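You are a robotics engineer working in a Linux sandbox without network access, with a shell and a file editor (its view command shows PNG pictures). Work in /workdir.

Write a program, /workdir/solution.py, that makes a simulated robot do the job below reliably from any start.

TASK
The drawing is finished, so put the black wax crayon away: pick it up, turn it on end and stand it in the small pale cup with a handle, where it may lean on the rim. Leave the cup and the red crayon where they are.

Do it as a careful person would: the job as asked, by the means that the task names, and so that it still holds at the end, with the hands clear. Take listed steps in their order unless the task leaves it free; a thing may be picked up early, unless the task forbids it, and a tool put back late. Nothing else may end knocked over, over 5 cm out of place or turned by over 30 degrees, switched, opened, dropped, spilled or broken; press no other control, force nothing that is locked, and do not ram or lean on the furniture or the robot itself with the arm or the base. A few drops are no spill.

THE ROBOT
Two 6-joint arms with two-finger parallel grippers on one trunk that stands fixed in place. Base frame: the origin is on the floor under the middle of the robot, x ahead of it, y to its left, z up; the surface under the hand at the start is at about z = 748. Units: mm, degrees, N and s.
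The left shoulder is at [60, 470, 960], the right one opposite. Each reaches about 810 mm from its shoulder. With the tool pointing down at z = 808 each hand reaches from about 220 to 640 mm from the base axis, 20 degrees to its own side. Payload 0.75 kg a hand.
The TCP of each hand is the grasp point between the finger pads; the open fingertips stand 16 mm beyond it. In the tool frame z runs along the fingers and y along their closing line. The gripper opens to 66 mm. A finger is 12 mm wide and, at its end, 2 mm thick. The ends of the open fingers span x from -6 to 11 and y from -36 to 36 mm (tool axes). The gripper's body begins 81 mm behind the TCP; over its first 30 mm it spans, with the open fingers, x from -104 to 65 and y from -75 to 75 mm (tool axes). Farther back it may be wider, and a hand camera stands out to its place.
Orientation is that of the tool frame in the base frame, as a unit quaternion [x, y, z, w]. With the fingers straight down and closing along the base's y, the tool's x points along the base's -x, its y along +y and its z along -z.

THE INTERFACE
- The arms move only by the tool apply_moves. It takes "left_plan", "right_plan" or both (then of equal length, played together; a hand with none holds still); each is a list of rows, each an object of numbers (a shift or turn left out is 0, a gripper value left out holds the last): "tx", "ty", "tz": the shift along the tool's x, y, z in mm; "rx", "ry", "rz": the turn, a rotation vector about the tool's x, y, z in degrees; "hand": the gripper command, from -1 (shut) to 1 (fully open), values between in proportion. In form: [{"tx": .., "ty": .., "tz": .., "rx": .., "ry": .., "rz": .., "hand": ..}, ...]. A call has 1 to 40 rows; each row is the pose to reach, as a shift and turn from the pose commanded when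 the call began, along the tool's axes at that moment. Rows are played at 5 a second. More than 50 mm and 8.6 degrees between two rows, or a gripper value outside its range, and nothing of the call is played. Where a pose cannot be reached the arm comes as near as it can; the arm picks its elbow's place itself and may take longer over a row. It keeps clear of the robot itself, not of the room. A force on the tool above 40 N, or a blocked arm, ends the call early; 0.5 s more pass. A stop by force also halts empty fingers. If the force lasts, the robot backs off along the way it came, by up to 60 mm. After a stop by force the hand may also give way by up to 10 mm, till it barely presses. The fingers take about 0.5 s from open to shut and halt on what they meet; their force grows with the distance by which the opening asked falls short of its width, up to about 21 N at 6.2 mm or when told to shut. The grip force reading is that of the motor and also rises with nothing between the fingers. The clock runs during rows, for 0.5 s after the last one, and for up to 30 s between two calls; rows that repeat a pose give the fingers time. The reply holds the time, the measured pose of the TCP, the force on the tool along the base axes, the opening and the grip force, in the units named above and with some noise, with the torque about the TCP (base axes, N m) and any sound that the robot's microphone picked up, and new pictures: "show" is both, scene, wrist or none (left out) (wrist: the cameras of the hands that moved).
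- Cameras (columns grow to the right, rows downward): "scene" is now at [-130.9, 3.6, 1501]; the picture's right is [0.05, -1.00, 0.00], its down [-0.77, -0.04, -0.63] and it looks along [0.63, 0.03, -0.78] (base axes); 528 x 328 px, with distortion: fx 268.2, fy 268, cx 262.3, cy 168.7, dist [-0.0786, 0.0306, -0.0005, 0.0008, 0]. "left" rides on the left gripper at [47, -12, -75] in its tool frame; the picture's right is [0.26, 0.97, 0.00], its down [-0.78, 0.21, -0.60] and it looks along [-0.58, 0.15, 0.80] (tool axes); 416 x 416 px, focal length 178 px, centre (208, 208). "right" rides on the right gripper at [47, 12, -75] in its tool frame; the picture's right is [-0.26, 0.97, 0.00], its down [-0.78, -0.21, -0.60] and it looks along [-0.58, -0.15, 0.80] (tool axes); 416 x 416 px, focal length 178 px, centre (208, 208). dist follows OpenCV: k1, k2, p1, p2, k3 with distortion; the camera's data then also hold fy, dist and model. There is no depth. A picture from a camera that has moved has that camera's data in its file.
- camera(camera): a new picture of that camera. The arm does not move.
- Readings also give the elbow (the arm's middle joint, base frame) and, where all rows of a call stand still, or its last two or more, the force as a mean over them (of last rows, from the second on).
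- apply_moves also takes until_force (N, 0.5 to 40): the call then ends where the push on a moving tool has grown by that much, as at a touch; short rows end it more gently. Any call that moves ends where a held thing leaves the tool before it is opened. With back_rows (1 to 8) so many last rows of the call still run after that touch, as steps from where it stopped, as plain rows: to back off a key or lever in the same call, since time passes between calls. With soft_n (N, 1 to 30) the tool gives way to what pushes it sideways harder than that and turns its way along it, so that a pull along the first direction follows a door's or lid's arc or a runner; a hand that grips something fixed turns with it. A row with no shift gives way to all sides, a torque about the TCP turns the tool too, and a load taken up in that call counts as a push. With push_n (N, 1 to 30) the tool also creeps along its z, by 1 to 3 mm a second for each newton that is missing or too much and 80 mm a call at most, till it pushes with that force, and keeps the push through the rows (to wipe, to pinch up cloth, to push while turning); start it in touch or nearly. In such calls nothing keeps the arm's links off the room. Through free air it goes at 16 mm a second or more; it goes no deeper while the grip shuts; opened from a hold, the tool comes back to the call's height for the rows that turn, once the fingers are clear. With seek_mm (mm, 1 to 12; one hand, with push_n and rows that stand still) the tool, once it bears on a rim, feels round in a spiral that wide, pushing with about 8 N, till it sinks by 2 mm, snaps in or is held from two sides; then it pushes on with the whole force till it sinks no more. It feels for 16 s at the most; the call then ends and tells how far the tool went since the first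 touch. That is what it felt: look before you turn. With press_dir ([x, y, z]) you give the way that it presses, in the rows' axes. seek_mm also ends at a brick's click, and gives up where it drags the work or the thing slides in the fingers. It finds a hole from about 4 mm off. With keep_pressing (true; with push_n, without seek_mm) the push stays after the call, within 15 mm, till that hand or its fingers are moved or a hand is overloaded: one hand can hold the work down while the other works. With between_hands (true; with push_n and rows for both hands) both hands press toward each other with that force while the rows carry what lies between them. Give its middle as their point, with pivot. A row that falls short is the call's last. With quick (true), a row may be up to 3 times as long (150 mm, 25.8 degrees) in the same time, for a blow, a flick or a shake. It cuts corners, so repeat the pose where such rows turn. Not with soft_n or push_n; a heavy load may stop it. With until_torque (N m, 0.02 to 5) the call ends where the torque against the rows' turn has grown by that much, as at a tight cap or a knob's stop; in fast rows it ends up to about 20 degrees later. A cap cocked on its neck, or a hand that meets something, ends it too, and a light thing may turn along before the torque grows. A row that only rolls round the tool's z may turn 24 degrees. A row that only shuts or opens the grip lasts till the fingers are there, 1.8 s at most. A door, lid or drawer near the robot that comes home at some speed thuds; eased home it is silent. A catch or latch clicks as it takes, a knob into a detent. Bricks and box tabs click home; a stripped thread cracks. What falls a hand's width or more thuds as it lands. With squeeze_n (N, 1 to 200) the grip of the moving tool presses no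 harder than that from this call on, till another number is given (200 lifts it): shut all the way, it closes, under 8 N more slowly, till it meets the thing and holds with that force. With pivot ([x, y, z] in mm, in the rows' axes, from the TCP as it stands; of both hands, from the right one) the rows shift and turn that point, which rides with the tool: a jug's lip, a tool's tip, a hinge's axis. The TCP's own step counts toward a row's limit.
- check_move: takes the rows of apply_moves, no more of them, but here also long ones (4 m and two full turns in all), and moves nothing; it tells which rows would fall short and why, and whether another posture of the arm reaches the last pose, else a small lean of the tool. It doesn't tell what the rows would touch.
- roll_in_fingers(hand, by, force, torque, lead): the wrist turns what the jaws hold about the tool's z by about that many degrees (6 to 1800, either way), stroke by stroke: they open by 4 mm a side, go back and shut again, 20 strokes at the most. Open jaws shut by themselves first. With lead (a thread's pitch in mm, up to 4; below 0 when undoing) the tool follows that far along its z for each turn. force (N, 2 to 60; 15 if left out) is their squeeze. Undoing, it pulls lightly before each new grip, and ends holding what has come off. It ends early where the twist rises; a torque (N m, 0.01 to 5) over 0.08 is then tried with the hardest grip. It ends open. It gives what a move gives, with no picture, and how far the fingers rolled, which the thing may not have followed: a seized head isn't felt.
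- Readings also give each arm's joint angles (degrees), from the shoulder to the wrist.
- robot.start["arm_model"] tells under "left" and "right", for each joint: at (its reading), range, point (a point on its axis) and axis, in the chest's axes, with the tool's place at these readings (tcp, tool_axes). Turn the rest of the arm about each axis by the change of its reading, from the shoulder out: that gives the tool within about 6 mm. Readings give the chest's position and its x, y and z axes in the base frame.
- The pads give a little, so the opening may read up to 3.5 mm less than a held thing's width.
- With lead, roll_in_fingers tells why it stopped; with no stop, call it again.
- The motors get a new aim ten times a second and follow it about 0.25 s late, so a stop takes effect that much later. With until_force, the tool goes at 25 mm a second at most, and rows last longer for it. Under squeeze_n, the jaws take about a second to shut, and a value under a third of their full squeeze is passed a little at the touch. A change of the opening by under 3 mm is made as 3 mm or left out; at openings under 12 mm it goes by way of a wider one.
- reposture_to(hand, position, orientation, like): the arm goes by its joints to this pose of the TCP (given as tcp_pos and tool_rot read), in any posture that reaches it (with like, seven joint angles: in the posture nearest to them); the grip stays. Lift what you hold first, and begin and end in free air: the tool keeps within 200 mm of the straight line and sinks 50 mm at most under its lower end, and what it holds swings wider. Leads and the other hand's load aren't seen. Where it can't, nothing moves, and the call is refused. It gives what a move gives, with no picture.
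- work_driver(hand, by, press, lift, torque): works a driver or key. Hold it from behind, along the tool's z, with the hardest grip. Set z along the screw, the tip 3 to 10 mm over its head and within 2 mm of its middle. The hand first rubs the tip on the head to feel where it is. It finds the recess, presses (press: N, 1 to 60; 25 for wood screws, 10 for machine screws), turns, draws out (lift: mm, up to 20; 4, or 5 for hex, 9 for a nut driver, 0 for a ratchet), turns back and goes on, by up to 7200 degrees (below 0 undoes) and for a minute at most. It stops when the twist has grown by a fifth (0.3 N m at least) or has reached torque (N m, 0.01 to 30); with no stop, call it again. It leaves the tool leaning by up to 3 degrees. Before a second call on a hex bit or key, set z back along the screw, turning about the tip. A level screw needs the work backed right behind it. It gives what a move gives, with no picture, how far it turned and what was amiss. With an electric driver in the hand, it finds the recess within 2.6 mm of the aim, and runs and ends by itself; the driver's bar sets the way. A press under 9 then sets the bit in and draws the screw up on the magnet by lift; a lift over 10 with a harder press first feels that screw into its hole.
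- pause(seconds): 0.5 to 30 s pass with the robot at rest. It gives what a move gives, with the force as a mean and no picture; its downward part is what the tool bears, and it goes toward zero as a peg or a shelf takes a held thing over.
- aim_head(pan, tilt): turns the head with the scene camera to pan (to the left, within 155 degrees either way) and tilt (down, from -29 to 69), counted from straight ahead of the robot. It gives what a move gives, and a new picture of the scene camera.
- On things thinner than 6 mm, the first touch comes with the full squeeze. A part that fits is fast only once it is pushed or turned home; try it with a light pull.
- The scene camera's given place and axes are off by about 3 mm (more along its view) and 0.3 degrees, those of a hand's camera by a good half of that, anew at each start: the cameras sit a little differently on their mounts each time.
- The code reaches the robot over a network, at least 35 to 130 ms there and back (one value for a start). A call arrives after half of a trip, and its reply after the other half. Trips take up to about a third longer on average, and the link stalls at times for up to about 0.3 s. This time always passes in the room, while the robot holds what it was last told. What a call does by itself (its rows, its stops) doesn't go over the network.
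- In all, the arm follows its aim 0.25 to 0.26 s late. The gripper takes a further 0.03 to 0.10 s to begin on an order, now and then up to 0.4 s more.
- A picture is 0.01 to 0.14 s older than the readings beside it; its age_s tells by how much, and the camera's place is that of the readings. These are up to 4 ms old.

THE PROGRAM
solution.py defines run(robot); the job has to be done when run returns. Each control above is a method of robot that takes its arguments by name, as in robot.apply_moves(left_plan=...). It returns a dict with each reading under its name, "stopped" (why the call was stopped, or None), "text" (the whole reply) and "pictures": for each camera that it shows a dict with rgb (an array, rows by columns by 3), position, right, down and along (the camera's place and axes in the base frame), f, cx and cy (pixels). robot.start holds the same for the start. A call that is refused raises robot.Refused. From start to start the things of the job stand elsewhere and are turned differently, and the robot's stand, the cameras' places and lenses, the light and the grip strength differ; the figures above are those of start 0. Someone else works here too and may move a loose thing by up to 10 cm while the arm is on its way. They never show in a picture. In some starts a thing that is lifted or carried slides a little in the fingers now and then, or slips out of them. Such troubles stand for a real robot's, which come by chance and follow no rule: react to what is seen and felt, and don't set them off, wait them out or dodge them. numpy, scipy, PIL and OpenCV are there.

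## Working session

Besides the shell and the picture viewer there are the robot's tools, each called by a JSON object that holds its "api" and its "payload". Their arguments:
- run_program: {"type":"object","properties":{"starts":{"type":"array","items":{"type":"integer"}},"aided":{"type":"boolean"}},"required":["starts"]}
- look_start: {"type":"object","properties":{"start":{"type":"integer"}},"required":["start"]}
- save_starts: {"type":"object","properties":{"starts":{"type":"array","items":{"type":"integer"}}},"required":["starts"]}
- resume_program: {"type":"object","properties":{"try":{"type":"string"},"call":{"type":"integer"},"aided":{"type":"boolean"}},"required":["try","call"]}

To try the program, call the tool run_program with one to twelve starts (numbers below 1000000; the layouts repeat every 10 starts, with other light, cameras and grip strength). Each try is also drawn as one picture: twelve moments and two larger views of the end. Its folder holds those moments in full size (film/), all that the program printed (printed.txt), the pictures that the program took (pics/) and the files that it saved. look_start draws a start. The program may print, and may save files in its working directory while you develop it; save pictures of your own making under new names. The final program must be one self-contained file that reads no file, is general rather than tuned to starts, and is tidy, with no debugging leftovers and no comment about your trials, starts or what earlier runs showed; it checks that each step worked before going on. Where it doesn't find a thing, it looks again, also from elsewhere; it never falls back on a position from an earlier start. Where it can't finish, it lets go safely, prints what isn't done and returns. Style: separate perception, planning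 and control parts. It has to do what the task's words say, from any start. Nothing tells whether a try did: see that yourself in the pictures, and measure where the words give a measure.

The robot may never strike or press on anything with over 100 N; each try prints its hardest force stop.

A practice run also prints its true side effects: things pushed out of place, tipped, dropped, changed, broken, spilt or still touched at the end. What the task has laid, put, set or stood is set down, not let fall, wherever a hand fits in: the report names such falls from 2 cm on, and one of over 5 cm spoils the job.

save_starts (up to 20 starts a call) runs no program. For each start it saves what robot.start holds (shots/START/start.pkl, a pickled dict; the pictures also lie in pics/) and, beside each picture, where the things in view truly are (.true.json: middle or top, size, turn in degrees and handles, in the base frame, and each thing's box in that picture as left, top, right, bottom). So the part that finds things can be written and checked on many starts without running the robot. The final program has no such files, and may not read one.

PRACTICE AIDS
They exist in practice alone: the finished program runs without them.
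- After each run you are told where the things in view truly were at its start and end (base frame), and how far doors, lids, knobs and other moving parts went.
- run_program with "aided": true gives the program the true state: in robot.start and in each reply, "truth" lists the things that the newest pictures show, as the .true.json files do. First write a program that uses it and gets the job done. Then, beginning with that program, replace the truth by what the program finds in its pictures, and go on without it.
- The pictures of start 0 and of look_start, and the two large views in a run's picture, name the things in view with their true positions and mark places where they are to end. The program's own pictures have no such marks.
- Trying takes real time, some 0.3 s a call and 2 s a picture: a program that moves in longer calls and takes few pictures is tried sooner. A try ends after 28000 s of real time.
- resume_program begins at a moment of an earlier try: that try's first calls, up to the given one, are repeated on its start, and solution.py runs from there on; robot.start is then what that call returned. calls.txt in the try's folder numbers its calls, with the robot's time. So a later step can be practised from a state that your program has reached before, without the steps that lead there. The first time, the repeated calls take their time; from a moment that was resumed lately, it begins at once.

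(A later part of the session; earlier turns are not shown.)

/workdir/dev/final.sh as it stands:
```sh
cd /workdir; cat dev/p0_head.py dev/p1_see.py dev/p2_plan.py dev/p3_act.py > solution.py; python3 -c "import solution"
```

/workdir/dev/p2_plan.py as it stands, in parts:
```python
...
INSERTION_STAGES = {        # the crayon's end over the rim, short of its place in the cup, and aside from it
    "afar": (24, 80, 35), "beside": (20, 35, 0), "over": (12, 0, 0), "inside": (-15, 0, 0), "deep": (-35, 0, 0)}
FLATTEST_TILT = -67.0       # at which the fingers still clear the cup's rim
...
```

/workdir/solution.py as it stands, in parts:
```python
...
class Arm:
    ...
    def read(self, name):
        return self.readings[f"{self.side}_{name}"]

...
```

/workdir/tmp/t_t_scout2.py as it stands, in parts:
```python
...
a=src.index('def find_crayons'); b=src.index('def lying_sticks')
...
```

```bash
cd /workdir && sed -i 's/"afar": (24, 80, 35), "beside": (20, 35, 0)/"afar": (26, 80, 35), "beside": (24, 35, 0)/' dev/p2_plan.py && grep -n '"afar": ' dev/p2_plan.py; for s in 143 139; do echo == $s; grep -E 'aim_head|camera|slip|fall short' runs/030_start$s/trace.txt | cut -c1-230 | head -70; done
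```

```text
14:    "afar": (26, 80, 35), "beside": (24, 35, 0), "over": (12, 0, 0), "inside": (-15, 0, 0), "deep": (-35, 0, 0)}
== 143
5 aim_head survey None 7.0 ([307.0, -81.0, 753.0], -111.0, 0) ([458.0, -12.0, 755.0], -63.0, None)
8 camera look<come_down<fetch right None cr [298.3 -78.3 753.5] 159 ([307.0, -81.0, 753.0], -111.0, 0) ([458.0, -12.0, 755.0], -63.0, None)
10 camera look<come_down<fetch right None cr [297.1 -87.5 753.4] 342 ([307.0, -81.0, 753.0], -111.0, 0) ([458.0, -12.0, 755.0], -63.0, None)
12 camera look<come_down<fetch right None cr [301.8 -87.7 754.7] 340 ([307.0, -81.0, 753.0], -111.0, 0) ([458.0, -12.0, 755.0], -63.0, None)
33 aim_head survey None 42.3 ([282.0, -150.0, 754.0], -110.0, 49) ([458.0, -12.0, 755.0], -63.0, None)
36 camera look<come_down<fetch right None cr [ 277.  -149.5  753.5] 160 ([282.0, -150.0, 754.0], -110.0, 49) ([458.0, -12.0, 755.0], -63.0, None)
39 camera look<come_down<fetch right None cr [ 272.3 -143.   759.4] 340 ([282.0, -150.0, 754.0], -110.0, 49) ([458.0, -12.0, 755.0], -63.0, None)
41 camera look<come_down<fetch right None cr [ 281.8 -147.4  762.5] 342 ([282.0, -150.0, 754.0], -110.0, 49) ([458.0, -12.0, 755.0], -63.0, None)
54 camera look<pick_up<pick_up<fetch right None ([312.0, -165.0, 837.0], -111.0, 41) ([458.0, -12.0, 755.0], -63.0, None)
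57 camera look<steer_into_cup<steer_into_cup<deliver<deliver right None ([380.0, 38.0, 877.0], -45.0, 78) ([458.0, -12.0, 755.0], -63.0, None)
60 camera look<settle_at<steer_into_cup<steer_into_cup<deliver<deliver right None cup [456.5 -39.3 803.2] ([427.0, -17.0, 869.0], -45.0, 76) ([458.0, -12.0, 755.0], -63.0, None)
61 apply_moves slip<follow_cup<settle_at<steer_into_cup<steer_into_cup<deliver<deliver right 73.8 3 [436.8 -38.  894.3] F [ 6.5 11.7 -6.2] o 19.5
62 apply_moves slip<follow_cup<settle_at<steer_into_cup<steer_into_cup<deliver<deliver right 75.2 3 [437.  -38.5 894.4] F [ 3.8  7.9 -5.9] o 0.0
66 aim_head survey None 82.1 ([441.0, -50.0, 754.0], -129.0, 79) ([458.0, -12.0, 755.0], -63.0, None)
67 aim_head survey None 83.8 ([441.0, -50.0, 754.0], -129.0, 79) ([458.0, -12.0, 755.0], -63.0, None)
68 aim_head survey None 85.4 ([441.0, -50.0, 754.0], -129.0, 79) ([458.0, -12.0, 755.0], -63.0, None)
71 camera look<look_from<look_into_cup right None ([441.0, -50.0, 754.0], -129.0, 79) ([458.0, -12.0, 755.0], -63.0, None)
76 camera look<scout left None ([441.0, -50.0, 754.0], -129.0, 79) ([458.0, -12.0, 755.0], -63.0, None)
81 camera look<scout left None ([441.0, -50.0, 754.0], -129.0, 79) ([458.0, -12.0, 755.0], -63.0, None)
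84 camera look<scout left None ([441.0, -50.0, 754.0], -129.0, 79) ([458.0, -12.0, 755.0], -63.0, None)
87 camera look<scout left None ([441.0, -50.0, 754.0], -129.0, 79) ([458.0, -12.0, 755.0], -63.0, None)
93 camera look<scout right None ([441.0, -50.0, 754.0], -129.0, 79) ([458.0, -12.0, 755.0], -63.0, None)
99 camera look<look_from<look_closer left None ([441.0, -50.0, 754.0], -129.0, 79) ([458.0, -12.0, 755.0], -63.0, None)
103 aim_head survey None 156.2 ([441.0, -50.0, 754.0], -129.0, 79) ([458.0, -12.0, 755.0], -63.0, None)
104 aim_head survey None 158.0 ([441.0, -50.0, 754.0], -129.0, 79) ([458.0, -12.0, 755.0], -63.0, None)
105 aim_head survey None 159.8 ([441.0, -50.0, 754.0], -129.0, 79) ([458.0, -12.0, 755.0], -63.0, None)
108 camera look<look_from<look_into_cup left None ([441.0, -50.0, 754.0], -129.0, 79) ([458.0, -12.0, 755.0], -63.0, None)
113 camera look<scout left None ([441.0, -50.0, 754.0], -129.0, 79) ([458.0, -12.0, 755.0], -63.0, None)
118 camera look<scout left None ([441.0, -50.0, 754.0], -129.0, 79) ([458.0, -12.0, 755.0], -63.0, None)
121 camera look<scout left None ([441.0, -50.0, 754.0], -129.0, 79) ([458.0, -12.0, 755.0], -63.0, None)
124 camera look<scout left None ([441.0, -50.0, 754.0], -129.0, 79) ([458.0, -12.0, 755.0], -63.0, None)
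130 camera look<scout right None ([441.0, -50.0, 754.0], -129.0, 79) ([458.0, -12.0, 755.0], -63.0, None)
136 camera look<look_from<look_closer right None ([441.0, -50.0, 754.0], -129.0, 79) ([458.0, -12.0, 755.0], -63.0, None)
140 aim_head survey None 228.0 ([441.0, -50.0, 754.0], -129.0, 79) ([458.0, -12.0, 755.0], -63.0, None)
141 aim_head survey None 229.8 ([441.0, -50.0, 754.0], -129.0, 79) ([458.0, -12.0, 755.0], -63.0, None)
142 aim_head survey None 231.4 ([441.0, -50.0, 754.0], -129.0, 79) ([458.0, -12.0, 755.0], -63.0, None)
145 camera look<look_from<look_into_cup left None ([441.0, -50.0, 754.0], -129.0, 79) ([458.0, -12.0, 755.0], -63.0, None)
150 camera look<scout left None ([441.0, -50.0, 754.0], -129.0, 79) ([458.0, -12.0, 755.0], -63.0, None)
155 camera look<scout left None ([441.0, -50.0, 754.0], -129.0, 79) ([458.0, -12.0, 755.0], -63.0, None)
158 camera look<scout left None ([441.0, -50.0, 754.0], -129.0, 79) ([458.0, -12.0, 755.0], -63.0, None)
161 camera look<scout left None ([441.0, -50.0, 754.0], -129.0, 79) ([458.0, -12.0, 755.0], -63.0, None)
167 camera look<scout right None ([441.0, -50.0, 754.0], -129.0, 79) ([458.0, -12.0, 755.0], -63.0, None)
173 camera look<look_from<look_closer right None ([441.0, -50.0, 754.0], -129.0, 79) ([458.0, -12.0, 755.0], -63.0, None)
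177 aim_head survey None 301.6 ([441.0, -50.0, 754.0], -129.0, 79) ([458.0, -12.0, 755.0], -63.0, None)
178 aim_head survey None 303.4 ([441.0, -50.0, 754.0], -129.0, 79) ([458.0, -12.0, 755.0], -63.0, None)
179 aim_head survey None 304.9 ([441.0, -50.0, 754.0], -129.0, 79) ([458.0, -12.0, 755.0], -63.0, None)
180 aim_head survey None 306.6 ([441.0, -50.0, 754.0], -129.0, 79) ([458.0, -12.0, 755.0], -63.0, None)
181 aim_head survey None 308.2 ([441.0, -50.0, 754.0], -129.0, 79) ([458.0, -12.0, 755.0], -63.0, None)
184 camera look<look_from<look_into_cup left None ([441.0, -50.0, 754.0], -129.0, 79) ([458.0, -12.0, 755.0], -63.0, None)
189 camera look<scout left None ([441.0, -50.0, 754.0], -129.0, 79) ([458.0, -12.0, 755.0], -63.0, None)
194 camera look<scout left None ([441.0, -50.0, 754.0], -129.0, 79) ([458.0, -12.0, 755.0], -63.0, None)
197 camera look<scout left None ([441.0, -50.0, 754.0], -129.0, 79) ([458.0, -12.0, 755.0], -63.0, None)
200 camera look<scout left None ([441.0, -50.0, 754.0], -129.0, 79) ([458.0, -12.0, 755.0], -63.0, None)
206 camera look<scout right None ([441.0, -50.0, 754.0], -129.0, 79) ([458.0, -12.0, 755.0], -63.0, None)
211 camera look<scout right None ([441.0, -50.0, 754.0], -129.0, 79) ([458.0, -12.0, 755.0], -63.0, None)
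214 camera look<scout right None ([441.0, -50.0, 754.0], -129.0, 79) ([458.0, -12.0, 755.0], -63.0, None)
217 camera look<scout right None ([441.0, -50.0, 754.0], -129.0, 79) ([458.0, -12.0, 755.0], -63.0, None)
224 camera look<look_from<look_closer left None ([441.0, -50.0, 754.0], -129.0, 79) ([458.0, -12.0, 755.0], -63.0, None)
228 aim_head survey None 402.1 ([441.0, -50.0, 754.0], -129.0, 79) ([458.0, -12.0, 755.0], -63.0, None)
229 aim_head survey None 403.9 ([441.0, -50.0, 754.0], -129.0, 79) ([458.0, -12.0, 755.0], -63.0, None)
230 aim_head survey None 405.6 ([441.0, -50.0, 754.0], -129.0, 79) ([458.0, -12.0, 755.0], -63.0, None)
233 camera look<look_from<look_into_cup right None ([441.0, -50.0, 754.0], -129.0, 79) ([458.0, -12.0, 755.0], -63.0, None)
238 camera look<scout left None ([441.0, -50.0, 754.0], -129.0, 79) ([458.0, -12.0, 755.0], -63.0, None)
243 camera look<scout left None ([441.0, -50.0, 754.0], -129.0, 79) ([458.0, -12.0, 755.0], -63.0, None)
246 camera look<scout left None ([441.0, -50.0, 754.0], -129.0, 79) ([458.0, -12.0, 755.0], -63.0, None)
249 camera look<scout left None ([441.0, -50.0, 754.0], -129.0, 79) ([458.0, -12.0, 755.0], -63.0, None)
255 camera look<scout right None ([441.0, -50.0, 754.0], -129.0, 79) ([458.0, -12.0, 755.0], -63.0, None)
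260 camera look<scout right None ([441.0, -50.0, 754.0], -129.0, 79) ([458.0, -12.0, 755.0], -63.0, None)
263 camera look<scout right None ([441.0, -50.0, 754.0], -129.0, 79) ([458.0, -12.0, 755.0], -63.0, None)
266 camera look<scout right None ([441.0, -50.0, 754.0], -129.0, 79) ([458.0, -12.0, 755.0], -63.0, None)
== 139
5 aim_head survey None 7.8 ([306.0, -14.0, 753.0], -14.0, 0) ([328.0, 117.0, 755.0], -92.0, None)
8 camera look<come_down<fetch right None cr [293.8 -18.2 753.5] -105 ([306.0, -14.0, 753.0], -14.0, 0) ([328.0, 117.0, 755.0], -92.0, None)
10 camera look<come_down<fetch right None cr [305.6 -22.4 749.3] 74 ([306.0, -14.0, 753.0], -14.0, 0) ([328.0, 117.0, 755.0], -92.0, None)
12 camera look<come_down<fetch right None cr [307.9 -22.4 750. ] 74 ([306.0, -14.0, 753.0], -14.0, 0) ([328.0, 117.0, 755.0], -92.0, None)
23 camera look<pick_up<pick_up<fetch right None ([298.0, -39.0, 844.0], -8.0, 17) ([328.0, 117.0, 755.0], -92.0, None)
27 camera look<steer_into_cup<steer_into_cup<deliver<deliver right None ([272.0, 59.0, 859.0], 112.0, 84) ([328.0, 117.0, 755.0], -92.0, None)
30 camera look<settle_at<steer_into_cup<steer_into_cup<deliver<deliver right None cup [336.6  96.8 809.3] ([308.0, 98.0, 874.0], 111.0, 85) ([328.0, 117.0, 755.0], -92.0, None)
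31 apply_moves slip<follow_cup<settle_at<steer_into_cup<steer_into_cup<deliver<deliver right 42.4 3 [314.3  81.4 898. ] F [-1.  -4.6  6.1] o 19.4
32 apply_moves slip<follow_cup<settle_at<steer_into_cup<steer_into_cup<deliver<deliver right 43.9 3 [313.7  80.9 896.4] F [ -3.  -12.9   2.7] o 0.0
36 aim_head survey None 51.5 ([255.0, 75.0, 754.0], 121.0, 38) ([328.0, 117.0, 755.0], -92.0, None)
37 aim_head survey None 53.3 ([255.0, 75.0, 754.0], 121.0, 38) ([328.0, 117.0, 755.0], -92.0, None)
38 aim_head survey None 55.1 ([255.0, 75.0, 754.0], 121.0, 38) ([328.0, 117.0, 755.0], -92.0, None)
39 aim_head survey None 56.8 ([255.0, 75.0, 754.0], 121.0, 38) ([328.0, 117.0, 755.0], -92.0, None)
40 aim_head survey None 58.5 ([255.0, 75.0, 754.0], 121.0, 38) ([328.0, 117.0, 755.0], -92.0, None)
43 camera look<look_from<look_into_cup left None ([255.0, 75.0, 754.0], 121.0, 38) ([328.0, 117.0, 755.0], -92.0, None)
48 camera look<scout left None ([255.0, 75.0, 754.0], 121.0, 38) ([328.0, 117.0, 755.0], -92.0, None)
53 camera look<scout left None ([255.0, 75.0, 754.0], 121.0, 38) ([328.0, 117.0, 755.0], -92.0, None)
59 camera look<look_from<look_closer right None ([255.0, 75.0, 754.0], 121.0, 38) ([328.0, 117.0, 755.0], -92.0, None)
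64 camera look<come_down<fetch left None cr [256.3  69.3 753.5] 209 ([255.0, 75.0, 754.0], 121.0, 38) ([328.0, 117.0, 755.0], -92.0, None)
67 camera look<come_down<fetch left None cr [250.6  77.9 753.5] 213 ([255.0, 75.0, 754.0], 121.0, 38) ([328.0, 117.0, 755.0], -92.0, None)
69 camera look<come_down<fetch left None cr [254.   78.  753.6] 214 ([255.0, 75.0, 754.0], 121.0, 38) ([328.0, 117.0, 755.0], -92.0, None)
79 camera look<pick_up<pick_up<fetch left None ([254.0, 83.0, 841.0], 112.0, 45) ([328.0, 117.0, 755.0], -92.0, None)
83 camera look<steer_into_cup<steer_into_cup<deliver<deliver left None ([373.0, 163.0, 868.0], -68.0, 76) ([328.0, 117.0, 755.0], -92.0, None)
86 camera look<settle_at<steer_into_cup<steer_into_cup<deliver<deliver left None cup [331.  108.9 820. ] ([333.0, 137.0, 868.0], -69.0, 78) ([328.0, 117.0, 755.0], -92.0, None)
91 camera look<settle_at<steer_into_cup<steer_into_cup<deliver<deliver left None cup [333.5 114.  820.2] ([323.0, 107.0, 837.0], -69.0, 76) ([328.0, 117.0, 755.0], -92.0, None)
93 camera look<settle_at<steer_into_cup<steer_into_cup<deliver<deliver left None cup [334.6 114.2 817.6] ([319.0, 108.0, 811.0], -69.0, 76) ([328.0, 117.0, 755.0], -92.0, None)
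106 camera look<stand_in_cup<stand_in_cup<deliver<deliver left None cup [335.9 113.5 816.4] ([315.0, 107.0, 794.0], -58.0, 74) ([324.0, 119.0, 755.0], -84.0, None)
109 aim_head survey None 173.6 ([315.0, 107.0, 794.0], -58.0, 74) ([324.0, 119.0, 755.0], -84.0, None)
```

View /workdir/runs/030_start143/film.png

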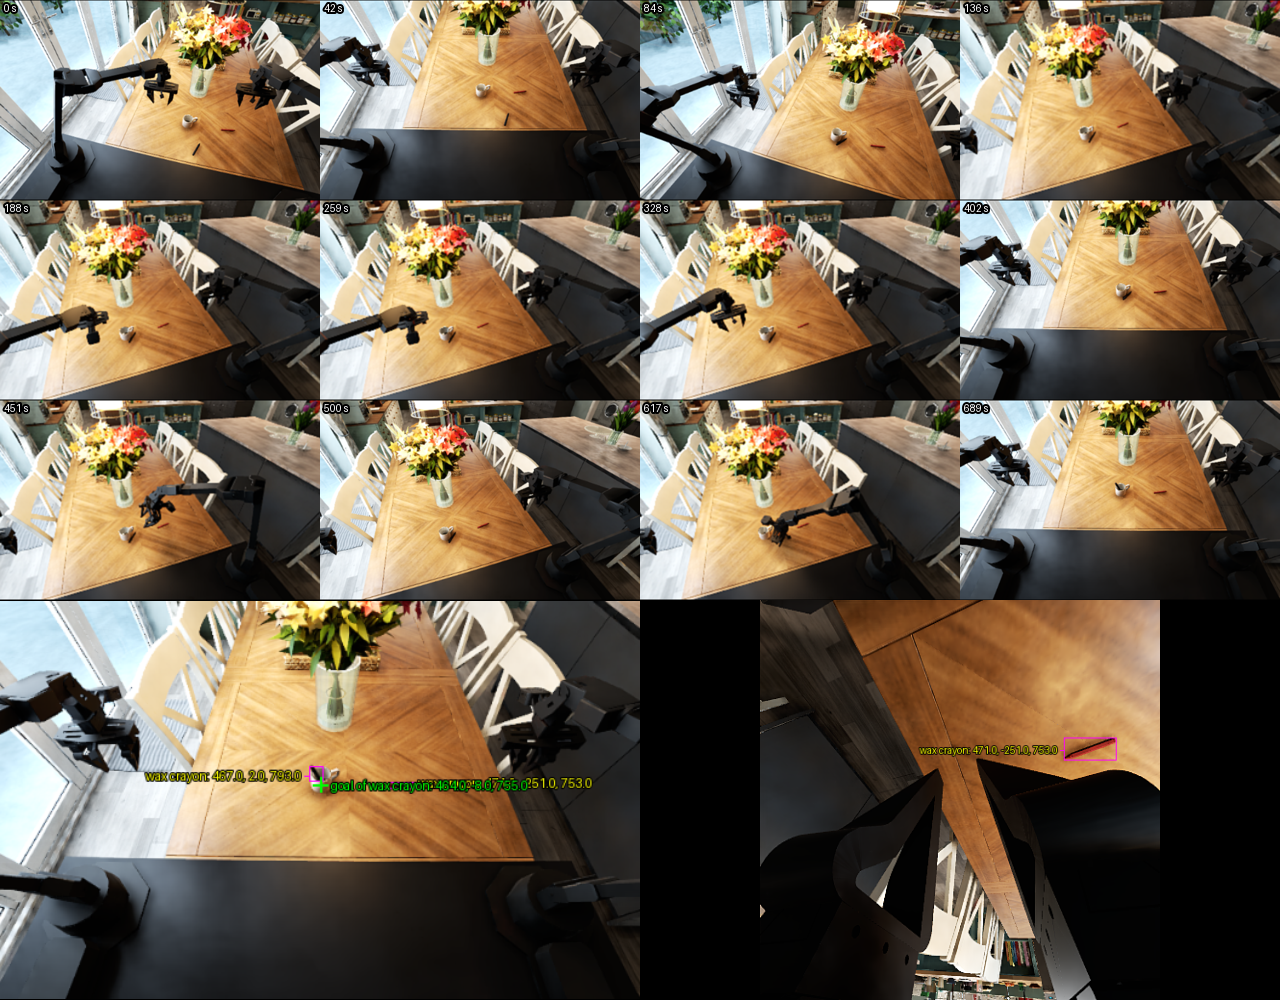

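```bash
cd /workdir && sed -n '83,109p' runs/030_start139/trace.txt | cut -c1-230 | sed 's/<steer_into_cup<steer_into_cup<deliver<deliver//; s/<stand_in_cup<deliver<deliver//'; echo; grep -vE 'check_move|travel<park|scout|look_from' runs/030_start138/trace.txt | sed -n '22,150p' | cut -c1-200 | sed 's/<steer_into_cup<steer_into_cup<deliver<deliver//; s/<stand_in_cup<deliver<deliver//'
```

```text
83 camera look left None ([373.0, 163.0, 868.0], -68.0, 76) ([328.0, 117.0, 755.0], -92.0, None)
84 apply_moves reach<go_to<settle_at left 141.3 3 [345.2 143.7 887.3] F [16.1 -5.1 -7.4] o 9.4
85 apply_moves reach<go_to<settle_at left 142.3 2 [345.  141.5 900.4] F [ -2.5   0.6 -11. ] o 9.4
86 camera look<settle_at left None cup [331.  108.9 820. ] ([333.0, 137.0, 868.0], -69.0, 78) ([328.0, 117.0, 755.0], -92.0, None)
87 apply_moves reach<go_to left 144.4 3 [335.9 113.9 904.7] F [-7.5  6.  -0.9] o 9.4
88 apply_moves reach<go_to left 145.5 2 [337.1 112.  903.2] F [-7.6  6.5  5.1] o 9.4
89 apply_moves reach<go_to left 146.5 2 [337.7 111.5 898.4] F [ 3.2 -0.7  5.4] o 9.4
90 apply_moves reach<go_to<settle_at left 147.6 2 [334.6 111.3 869.2] F [ 4.7 -1.2  4.7] o 9.4
91 camera look<settle_at left None cup [333.5 114.  820.2] ([323.0, 107.0, 837.0], -69.0, 76) ([328.0, 117.0, 755.0], -92.0, None)
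92 apply_moves reach<go_to<settle_at left 149.4 2 [331.9 112.5 843.8] F [-6.1  4.6  5.9] o 9.4
93 camera look<settle_at left None cup [334.6 114.2 817.6] ([319.0, 108.0, 811.0], -69.0, 76) ([328.0, 117.0, 755.0], -92.0, None)
94 apply_moves touch_down<stand_in_cup left 151.5 3 [331.8 112.5 842.1] F [-5.3  4.1  6.4] o 9.4
95 apply_moves touch_down<stand_in_cup left 152.8 3 [332.1 112.5 840.2] F [-3.   2.5  5.6] o 9.4
96 apply_moves touch_down<stand_in_cup left 154.0 3 [331.5 112.6 837.7] F [-2.3  1.2  4.6] o 9.4
97 apply_moves touch_down<stand_in_cup left 155.3 3 [331.  113.  834.8] F [-4.3  2.3  5.2] o 9.4
98 apply_moves touch_down<stand_in_cup left 156.5 3 [330.9 112.9 833.4] F [-4.3  3.3  6.6] o 9.4
99 apply_moves touch_down<stand_in_cup left 157.8 3 [330.8 113.1 830.9] F [-5.   3.4  6.8] o 9.4
100 apply_moves touch_down<stand_in_cup left 159.0 3 [330.3 113.3 827.4] F [-6.2  4.8  6. ] o 9.4
101 apply_moves touch_down<stand_in_cup left 160.3 3 [330.8 112.8 826.9] F [-9.8  6.5 10.2] o 9.4
102 apply_moves touch_down<stand_in_cup left 161.3 2 [330.8 112.5 827.1] F [-3.   0.8 -0.9] o 9.4
103 apply_moves let_go<stand_in_cup left 163.2 5 [330.6 113.3 826.4] F [-1.5  1.1 -2.4] o 22.4
104 apply_moves reach<stand_in_cup left 164.2 2 [332.1 112.8 843.4] F [ 12.9  -7.5 -11. ] o 22.4
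105 apply_moves reach<stand_in_cup left 165.5 3 [346.6 149.8 875.3] F [ 12.9  -6.6 -10.5] o 22.4
106 camera look<stand_in_cup left None cup [335.9 113.5 816.4] ([315.0, 107.0, 794.0], -58.0, 74) ([324.0, 119.0, 755.0], -84.0, None)
107 check_move can_follow<travel<travel<park left None every row is in reach
108 apply_moves travel<travel<park left 172.2 24 [317.  430.9 999.6] F [-11.6   0.2  -6.8] o 22.4
109 aim_head survey None 173.6 ([315.0, 107.0, 794.0], -58.0, 74) ([324.0, 119.0, 755.0], -84.0, None)

28 apply_moves travel<travel<deliver<deliver left 42.0 17 [404.2 274.8 899.8] F [-5.  -0.5  4.2] o 9.2
29 apply_moves slip<steer_into_cup<deliver<deliver left 43.8 3 [404.2 274.7 899.8] F [ 0.1 -1.8 -0.1] o 19.5
30 apply_moves slip<steer_into_cup<deliver<deliver left 45.4 3 [404.2 274.7 899.8] F [ 0.3 -0.1  0.5] o 0.0
31 camera look left None ([400.0, 242.0, 762.0], 91.0, 95) ([356.0, 210.0, 755.0], -19.0, None)
32 apply_moves reach<go_to<settle_at left 47.5 3 [354.3 245.9 886.6] F [12.4  0.2 -9. ] o 0.0
35 aim_head survey None 53.8 ([400.0, 242.0, 762.0], 91.0, 95) ([356.0, 210.0, 755.0], -19.0, None)
36 aim_head survey None 55.5 ([400.0, 242.0, 762.0], 91.0, 95) ([356.0, 210.0, 755.0], -19.0, None)
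37 aim_head survey None 57.0 ([400.0, 242.0, 762.0], 91.0, 95) ([356.0, 210.0, 755.0], -19.0, None)
54 apply_moves travel<travel<fetch left 92.6 19 [407.6 287.7 856.5] F [-13.2   5.6   1.1] o 65.7
55 camera look<come_down<fetch left None cr [394.1 240.5 753.5] 73 ([400.0, 242.0, 762.0], 91.0, 95) ([356.0, 210.0, 755.0], -19.0, None)
56 apply_moves reach<come_down<fetch left 94.1 3 [401.6 258.4 829.1] F [-0.5  1.7  6.1] o 39.9
57 camera look<come_down<fetch left None cr [396.1 243.1 766. ] 74 ([400.0, 242.0, 762.0], 91.0, 95) ([356.0, 210.0, 755.0], -19.0, None)
58 apply_moves reach<come_down<fetch left 95.3 2 [403.7 257.8 807.9] F [ 2.6 -1.5  6.3] o 39.9
59 camera look<come_down<fetch left None cr [397.2 244.1 769.8] 75 ([400.0, 242.0, 762.0], 91.0, 95) ([356.0, 210.0, 755.0], -19.0, None)
60 apply_moves reach<come_down<fetch left 96.4 2 [402.9 263.3 796.7] F [ 3.2 -2.5  6. ] o 39.9
61 apply_moves touch_down<come_down<fetch left 97.6 3 [402.  264.6 794.3] F [ 1.3 -1.   6.1] o 39.9
62 apply_moves touch_down<come_down<fetch left 98.7 3 [402.2 265.1 791.5] F [ 0.7 -1.   5.1] o 39.9
63 apply_moves touch_down<come_down<fetch left 99.9 3 [402.1 265.  790. ] F [ 2.  -1.1  6.4] o 39.9
64 apply_moves touch_down<come_down<fetch left 101.0 3 [401.6 265.4 786.4] F [-0.4  0.3  5.1] o 39.9
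65 apply_moves touch_down<come_down<fetch left 102.2 3 [401.9 265.4 784.6] F [-0.9  0.8  5.6] o 39.9
66 apply_moves touch_down<come_down<fetch left 103.4 3 [402.1 265.4 781.7] F [0.6 1.4 5.5] o 39.9
67 apply_moves touch_down<come_down<fetch left 104.5 3 [401.7 265.5 779.3] F [1.5 0.2 6.3] o 39.9
68 apply_moves touch_down<come_down<fetch left 105.7 3 [401.3 265.6 775.7] F [-3.9  1.9  6.1] o 39.9
69 apply_moves touch_down<come_down<fetch left 106.8 3 [401.8 265.2 774.1] F [-0.7  0.9  6.6] o 39.9
70 apply_moves touch_down<come_down<fetch left 108.0 3 [401.6 265.4 771.9] F [-2.1  0.8  5.5] o 39.9
71 apply_moves touch_down<come_down<fetch left 109.2 3 [401.1 265.7 768.2] F [-5.4  2.5  5.9] o 39.9
72 apply_moves park left 110.7 5 [398.  267.6 847. ] F [-1.3 -0.4 -9.6] o 39.9
75 aim_head survey None 116.5 ([400.0, 242.0, 762.0], 91.0, 95) ([356.0, 210.0, 755.0], -19.0, None)
76 aim_head survey None 118.2 ([400.0, 242.0, 762.0], 91.0, 95) ([356.0, 210.0, 755.0], -19.0, None)
77 aim_head survey None 119.8 ([400.0, 242.0, 762.0], 91.0, 95) ([356.0, 210.0, 755.0], -19.0, None)
94 apply_moves travel<travel<fetch left 155.9 19 [400.2 267.1 859.2] F [-10.8   7.2   1.6] o 65.7
95 camera look<come_down<fetch left None cr [394.3 236.5 753.5] 76 ([400.0, 242.0, 762.0], 91.0, 95) ([356.0, 210.0, 755.0], -19.0, None)
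96 apply_moves reach<come_down<fetch left 157.5 3 [406.  259.7 823.7] F [-5.9  4.8  4.3] o 39.9
97 camera look<come_down<fetch left None cr [397.7 239.3 763.3] 75 ([400.0, 242.0, 762.0], 91.0, 95) ([356.0, 210.0, 755.0], -19.0, None)
98 apply_moves reach<come_down<fetch left 158.6 2 [407.7 258.7 809. ] F [ 3.5 -1.6  5.8] o 39.9
99 camera look<come_down<fetch left None cr [397.9 241.8 769.3] 74 ([400.0, 242.0, 762.0], 91.0, 95) ([356.0, 210.0, 755.0], -19.0, None)
100 apply_moves reach<come_down<fetch left 159.8 2 [403.2 261.3 794. ] F [ 3.9 -1.5  6.5] o 39.9
101 apply_moves touch_down<come_down<fetch left 160.9 3 [402.7 261.3 790.7] F [ 3.6 -1.7  6.5] o 39.9
102 apply_moves touch_down<come_down<fetch left 162.1 3 [402.2 261.7 788.7] F [ 2.3 -2.   5.5] o 39.9
103 apply_moves touch_down<come_down<fetch left 163.2 3 [402.3 261.5 787. ] F [1.  0.3 6. ] o 39.9
104 apply_moves touch_down<come_down<fetch left 164.4 3 [402.3 261.4 784.5] F [ 3.  -0.4  6.1] o 39.9
105 apply_moves touch_down<come_down<fetch left 165.6 3 [402.4 261.6 781.5] F [ 2.3 -0.5  6.1] o 39.9
106 apply_moves touch_down<come_down<fetch left 166.7 3 [401.2 260.6 780. ] F [ 2.9 -1.2  5.6] o 39.9
107 apply_moves touch_down<come_down<fetch left 167.9 3 [400.9 260.8 776.9] F [ 3.6 -1.3  6. ] o 39.9
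108 apply_moves touch_down<come_down<fetch left 169.0 3 [401.2 260.8 773.9] F [ 3.2 -2.   4.8] o 39.9
109 apply_moves touch_down<come_down<fetch left 170.2 3 [400.3 261.2 770.6] F [-0.2  0.6  5.2] o 39.9
110 apply_moves touch_down<come_down<fetch left 171.3 3 [400.4 261.3 767.4] F [-2.9  0.5  5.7] o 39.9
111 apply_moves park left 172.9 5 [392.8 266.6 845.3] F [ -0.6   1.3 -10.4] o 39.9
114 aim_head survey None 178.7 ([400.0, 242.0, 762.0], 91.0, 95) ([356.0, 210.0, 755.0], -19.0, None)
115 aim_head survey None 180.4 ([400.0, 242.0, 762.0], 91.0, 95) ([356.0, 210.0, 755.0], -19.0, None)
116 aim_head survey None 181.9 ([400.0, 242.0, 762.0], 91.0, 95) ([356.0, 210.0, 755.0], -19.0, None)
133 apply_moves travel<travel<fetch left 212.8 13 [408.  280.4 860.4] F [-11.8   6.6   2.8] o 65.7
134 camera look<come_down<fetch left None cr [397.8 248.6 753.5] 69 ([400.0, 242.0, 762.0], 91.0, 95) ([356.0, 210.0, 755.0], -19.0, None)
135 apply_moves reach<come_down<fetch left 214.3 3 [408.9 256.1 817.4] F [-0.7  0.6  5.4] o 39.9
136 camera look<come_down<fetch left None cr [397.6 241.  755. ] 72 ([400.0, 242.0, 762.0], 91.0, 95) ([356.0, 210.0, 755.0], -19.0, None)
137 apply_moves reach<come_down<fetch left 215.4 2 [403.2 257.3 794.1] F [ 4.1 -0.4  5.6] o 39.9
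138 camera look<come_down<fetch left None cr [397.2 239.9 754.4] 70 ([400.0, 242.0, 762.0], 91.0, 95) ([356.0, 210.0, 755.0], -19.0, None)
139 apply_moves reach<come_down<fetch left 216.6 2 [402.3 256.7 778.6] F [-0.9  1.9  5.6] o 39.9
140 apply_moves touch_down<come_down<fetch left 217.7 3 [403.2 256.2 777.1] F [ 2.8 -0.5  5.8] o 39.9
141 apply_moves touch_down<come_down<fetch left 218.9 3 [402.8 256.6 774.5] F [ 0.6 -0.2  5.6] o 39.9
142 apply_moves touch_down<come_down<fetch left 220.0 3 [402.7 256.5 771.9] F [ 2.5 -0.5  5.3] o 39.9
143 apply_moves touch_down<come_down<fetch left 221.2 3 [402.1 256.7 769.5] F [-1.2  0.8  5.8] o 39.9
144 apply_moves touch_down<come_down<fetch left 222.3 3 [402.3 256.8 767.2] F [ 1.8 -1.2  5.7] o 39.9
145 apply_moves touch_down<come_down<fetch left 223.5 3 [401.5 257.1 764.1] F [-3.1  0.6  5.1] o 39.9
146 apply_moves touch_down<come_down<fetch left 224.6 3 [402.1 257.  762.8] F [-3.2  2.8  8.7] o 39.9
147 apply_moves touch_down<come_down<fetch left 225.8 3 [402.3 256.9 762.8] F [-5.3  3.4 12.3] o 40.3
148 apply_moves touch_down<come_down<fetch left 226.8 2 [402.3 256.9 762.8] F [-5.1  3.4  7.4] o 40.3
149 apply_moves grip<move_into_open<fetch left 228.3 4 [401.3 257.2 762.7] F [-4.8  3.7  9.7] o 9.6
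150 apply_moves move_into_open<fetch left 229.3 2 [404.4 263.3 762.6] F [-12.5   3.7   4.9] o 9.6
151 apply_moves move_into_open<fetch left 230.2 2 [407.6 272.2 762.5] F [-8.2  1.9  1.7] o 9.6
152 apply_moves move_into_open<fetch left 231.2 2 [410.  279.5 762.7] F [-6.   1.9 -0.4] o 9.6
153 apply_moves move_into_open<fetch left 232.3 2 [412.6 287.4 762.8] F [-3.3  0.2 -2.3] o 9.6
154 apply_moves move_into_open<fetch left 233.2 2 [414.  295.  762.9] F [-6.1  0.9 -2.3] o 9.6
155 apply_moves let_go<move_into_open<fetch left 235.0 5 [414.2 295.2 763.1] F [-5.1  0.7 -2.9] o 39.6
156 apply_moves move_into_open<fetch left 236.1 3 [412.  302.1 786.9] F [-1.9 -1.1 -9.8] o 39.6
157 apply_moves park left 237.5 4 [411.2 302.4 847.4] F [-1.4 -0.1 -9.6] o 39.6
160 aim_head survey None 242.3 ([408.0, 278.0, 754.0], 164.0, 106) ([351.0, 211.0, 755.0], -19.0, None)
161 aim_head survey None 244.0 ([408.0, 278.0, 754.0], 164.0, 106) ([351.0, 211.0, 755.0], -19.0, None)
162 aim_head survey None 245.6 ([408.0, 278.0, 754.0], 164.0, 106) ([351.0, 211.0, 755.0], -19.0, None)
179 apply_moves travel<travel<fetch left 275.8 16 [421.7 340.8 857.2] F [ 3.8 -0.4  5.6] o 65.3
180 camera look<come_down<fetch left None cr [403.7 279.8 753.5] 72 ([408.0, 278.0, 754.0], 164.0, 106) ([351.0, 211.0, 755.0], -19.0, None)
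181 apply_moves reach<come_down<fetch left 277.3 3 [416.1 309.4 809.7] F [3.4 0.1 6. ] o 39.6
182 camera look<come_down<fetch left None cr [404.5 280.5 749.3] 72 ([408.0, 278.0, 754.0], 164.0, 106) ([351.0, 211.0, 755.0], -19.0, None)
183 apply_moves reach<come_down<fetch left 278.5 2 [412.  306.  792.1] F [1.6 0.7 4.6] o 39.6
184 camera look<come_down<fetch left None cr [405.2 278.8 751.9] 72 ([408.0, 278.0, 754.0], 164.0, 106) ([351.0, 211.0, 755.0], -19.0, None)
185 apply_moves reach<come_down<fetch left 279.7 2 [409.4 305.1 774.1] F [-10.5   2.8   6.5] o 39.6
186 apply_moves touch_down<come_down<fetch left 280.8 3 [409.9 304.6 771.1] F [-8.8  3.2  5.5] o 39.6
187 apply_moves touch_down<come_down<fetch left 282.0 3 [410.  304.5 768.5] F [-8.7  2.7  5.5] o 39.6
188 apply_moves touch_down<come_down<fetch left 283.1 3 [409.8 304.6 765.4] F [-9.5  2.9  6.6] o 39.6
189 apply_moves touch_down<come_down<fetch left 284.3 3 [411.  304.4 765.3] F [-4.9  1.6  6.3] o 39.6
190 apply_moves touch_down<come_down<fetch left 285.4 3 [410.6 304.2 762.7] F [-5.6  1.7  5.3] o 39.6
191 apply_moves touch_down<come_down<fetch left 286.6 3 [410.7 304.5 761. ] F [-8.7  4.7 10.3] o 38.9
192 apply_moves touch_down<come_down<fetch left 287.8 3 [411.6 303.9 761.2] F [-7.2  5.5 15.5] o 40.3
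193 apply_moves touch_down<come_down<fetch left 288.7 2 [411.7 303.9 761.2] F [-5.5  3.8 10.9] o 40.3
194 apply_moves grip<pick_up<pick_up<fetch left 290.3 4 [411.5 303.6 761.2] F [-5.   2.5  8.4] o 9.2
195 apply_moves pick_up<pick_up<fetch left 291.8 5 [411.3 336.3 848.3] F [ -1.9  -1.2 -10.1] o 9.2
196 camera look<pick_up<pick_up<fetch left None ([409.0, 308.0, 841.0], 169.0, 105) ([351.0, 211.0, 755.0], -19.0, None)
198 apply_moves travel<travel<deliver<deliver left 297.6 24 [405.3 307.4 872. ] F [ 2.  -1.4 -8.8] o 9.2
199 apply_moves travel<travel<deliver<deliver left 302.8 23 [400.7 276.8 905.4] F [-3.  -0.6  3.3] o 9.2
200 camera look left None ([404.0, 270.0, 880.0], 64.0, 90) ([351.0, 211.0, 755.0], -19.0, None)
201 apply_moves reach<go_to<settle_at left 304.9 4 [347.9 245.7 887.1] F [12.5  0.  -7.2] o 9.2
202 apply_moves reach<go_to<settle_at left 305.8 2 [347.4 243.  894. ] F [ 8.2 -1.8 -8.4] o 9.2
203 camera look<settle_at left None cup [342.6 214.6 802.4] ([351.0, 236.0, 868.0], 64.0, 92) ([351.0, 211.0, 755.0], -19.0, None)
204 apply_moves reach<go_to left 307.6 3 [339.9 204.9 894.8] F [-9.7  4.1  3.1] o 9.2
205 apply_moves reach<go_to left 308.6 2 [341.  205.6 889.3] F [-7.9  2.9  5.1] o 9.2
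206 apply_moves reach<go_to<settle_at left 309.5 2 [343.8 204.9 860.1] F [-10.3   3.8   5.1] o 9.2
207 camera look<settle_at left None cup [344.1 211.3 802.8] ([348.0, 199.0, 834.0], 63.0, 91) ([351.0, 211.0, 755.0], -19.0, None)
208 apply_moves reach<go_to<settle_at left 311.3 2 [344.5 204.9 843.7] F [-7.2  1.9  5.9] o 9.2
209 camera look<settle_at left None cup [344.5 211.2 804.7] ([349.0, 199.0, 817.0], 63.0, 91) ([351.0, 211.0, 755.0], -19.0, None)
210 apply_moves touch_down<stand_in_cup left 313.2 3 [345.1 205.6 841.8] F [-4.7  1.   4.5] o 9.2
211 apply_moves touch_down<stand_in_cup left 314.3 3 [345.9 207.  840.1] F [-2.7  0.9  5.7] o 9.2
212 apply_moves touch_down<stand_in_cup left 315.5 3 [345.9 207.  837.8] F [ 1.3 -0.3  4.9] o 9.2
213 apply_moves touch_down<stand_in_cup left 316.6 3 [345.6 207.2 835.2] F [ 0.1 -0.7  5.9] o 9.2
214 apply_moves touch_down<stand_in_cup left 317.8 3 [345.6 207.6 832.4] F [-3.8  1.5  5.4] o 9.2
215 apply_moves touch_down<stand_in_cup left 318.9 3 [345.8 207.3 829.7] F [-2.1  1.6  6.1] o 9.2
216 apply_moves touch_down<stand_in_cup left 320.1 3 [345.9 207.3 827.6] F [-0.8  0.6  5.9] o 9.2
217 apply_moves touch_down<stand_in_cup left 321.3 3 [345.6 207.6 825. ] F [-2.3  0.8  5.2] o 9.2
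218 apply_moves touch_down<stand_in_cup left 322.4 3 [345.8 207.3 823.4] F [-1.8  2.5 10. ] o 9.2
219 apply_moves touch_down<stand_in_cup left 323.6 3 [346.6 206.8 823.3] F [-6.7  2.7 14.7] o 9.2
220 apply_moves touch_down<stand_in_cup left 324.5 2 [346.6 206.8 823.3] F [-0.6 -1.5  1.5] o 9.2
221 apply_moves let_go<stand_in_cup left 326.1 5 [344.4 208.2 822. ] F [ 1.9 -0.5 -0.5] o 22.4
222 apply_moves reach<stand_in_cup left 327.0 2 [344.1 208.7 838.4] F [  2.6  -1.5 -10.1] o 22.4
223 apply_moves reach<stand_in_cup left 328.2 3 [351.6 243.4 877.9] F [ 5.4 -1.4 -9.7] o 22.4
224 camera look<stand_in_cup left None cup [344.  210.6 804.9] ([351.0, 204.0, 797.0], 64.0, 90) ([351.0, 211.0, 755.0], -19.0, None)
227 aim_head survey None 335.1 ([351.0, 204.0, 797.0], 64.0, 90) ([351.0, 211.0, 755.0], -19.0, None)
```

```bash
cd /workdir && cat dev/p0_head.py dev/p1_see.py dev/p2_plan.py dev/p3_act.py dev/p8_hooks2.py dev/p9_dev.py > solution.py && python3 -c "import solution" && sed -n '/^def cup_fit/,/^def find_cups/p;/^def track_cup/,/^def stands_in_cup/p' dev/p1_see.py
```

```text
def cup_fit(edges, rims, axis, count, outline_weight=1.0):
    """How well the edges bear out a cup at each of the rims."""
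    support = edges.along(*cup_contours(rims, axis, edges.view.position, count))
    return np.average(support, 1, np.where(np.arange(support.shape[1]) < 2 * count, 1.0, outline_weight))


def find_cups(view):
def track_cup(view, guess, reach):
    """The cup within reach of a guess, seen from close by, or None.

    The rim's inner edges alone also fit a cup that is farther off and lower, so that takes more evidence.
    """
    toward = unit(guess.rim - view.position)
    distance = np.linalg.norm(guess.rim - view.position)
    aside = unit(np.cross(toward, UP))
    step = 2.5 * distance / view.focal[0]
    sideways = np.arange(-reach, reach + step, step)
    offsets = grid(sideways, sideways, np.linspace(-0.6, 0.6, 2 * int(reach / 10) + 3) * reach)
    rims = guess.rim + offsets @ np.array([aside, np.cross(aside, toward), toward])
    coarse, fine = Edges(view, 2.0), Edges(view, 0.8)

    def cup_at(values):
        return values[:3], unit(guess.axis + np.r_[values[3:], 0.0] / 40.0)

    def score(edges, rims, axis, count):
        strayed = (rims - guess.rim) / reach
        far_or_low = np.maximum(np.c_[3.0 * strayed @ toward, (TABLE_Z + CUP_HEIGHT - rims[:, 2]) / 8.0], 0.0)
        doubt = np.square(np.c_[strayed, far_or_low]).sum(1) + np.square((axis - UP) / 0.1).sum()
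        return cup_fit(edges, rims, axis, count, outline_weight=2.0) - 0.006 * doubt

    def misfit(values, edges):
        rim, axis = cup_at(values)
        return -score(edges, rim[None], axis, 48)[0]

    fits = []
    for rim in best_apart(rims, score(coarse, rims, guess.axis, 16), 6.0, 5):
        values = np.r_[rim, 0.0, 0.0]
        for edges, size in ((coarse, 3.0), (fine, 1.5)):
            fit = polish(misfit, values, np.full(5, size), edges)
            values = fit.x
        fits.append(fit)
    rim, axis = cup_at(min(fits, key=lambda fit: fit.fun).x)

    points, tangents = (part[0, :96] for part in cup_contours(rim[None], axis, view.position, 48))
    seen = view.sample(view.hidden.astype(np.float32), points, 1.0) < 0.5
    support = fine.along(points, tangents)[seen]
    if seen.mean() < 0.3 or support.mean() < 0.36 or np.quantile(support, 0.25) < 0.2:
        return None
    return replace(guess, rim=rim, axis=axis)


def stands_in_cup(view, cup):
```

{"api": "run_program", "payload": {"starts": [142,126], "aided": true}}

```text
start 142: the program ran to its end; ended at 113 s after 88 calls; force stops 0; side effects: none; picture: runs/031_start142/film.png
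truly, at the start (base frame, mm): wax crayon middle [457.0, 59.0, 753.0], turned -11.0 degrees; espresso cup top [387.0, 352.0, 755.0], turned -103.0 degrees; wax crayon middle [340.0, -78.0, 753.0], turned -170.0 degrees; espresso cup middle [383.0, 335.0, 777.0], turned -103.0 degrees
truly, at the end (base frame, mm): wax crayon middle [392.0, 364.0, 794.0], turned -156.0 degrees; espresso cup top [387.0, 352.0, 755.0], turned -103.0 degrees; espresso cup middle [383.0, 335.0, 777.0], turned -103.0 degrees; wax crayon middle [340.0, -78.0, 753.0], turned -170.0 degrees
HOOK drop_lift
Looking again: the crayon has left the fingers.
Looking again: the crayon isn't where it was seen.
The black crayon stands in the cup.

start 126: the program ran to its end; ended at 67 s after 49 calls; force stops 0; side effects: none; picture: runs/031_start126/film.png
truly, at the start (base frame, mm): wax crayon middle [269.0, -49.0, 753.0], turned 60.0 degrees; espresso cup top [403.0, 84.0, 755.0], turned 22.0 degrees; espresso cup middle [419.0, 91.0, 777.0], turned 22.0 degrees; wax crayon middle [390.0, -165.0, 753.0], turned -170.0 degrees
truly, at the end (base frame, mm): wax crayon middle [400.0, 89.0, 788.0], turned -106.0 degrees; espresso cup top [403.0, 84.0, 755.0], turned 22.0 degrees; wax crayon middle [390.0, -165.0, 753.0], turned -170.0 degrees; espresso cup middle [419.0, 91.0, 777.0], turned 22.0 degrees
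HOOK drop_cup1
Looking again: the crayon isn't where it was seen.
Looking again: the crayon has left the fingers.
The black crayon stands in the cup.
```

```bash
cd /workdir && sh dev/final.sh && grep -nE 'DEBUG|truth|open\(|pickle|HOOK' solution.py; awk 'length>118{print FILENAME": "FNR": "length}' solution.py; wc -l solution.py; python3 - <<'EOF'
import ast,re
src=open('solution.py').read(); t=ast.parse(src)
names=set()
for n in ast.walk(t):
    if isinstance(n,(ast.FunctionDef,ast.ClassDef)): names.add(n.name)
for n in t.body:
    if isinstance(n,ast.Assign):
        for x in ast.walk(n.targets[0]):
            if isinstance(x,ast.Name): names.add(x.id)
    if isinstance(n,(ast.Import,ast.ImportFrom)):
        names|={a.asname or a.name for a in n.names}
print('used once:',[k for k in names if len(re.findall(r'\b%s\b'%k,src))<2])
EOF
cp solution.py dev/final_032.py
```

```text
1273:                return self.pick_up(arm) if stroke is None else self.move_into_open(arm, stroke)
1292:    def move_into_open(arm, stroke):
1363 solution.py
used once: []
```

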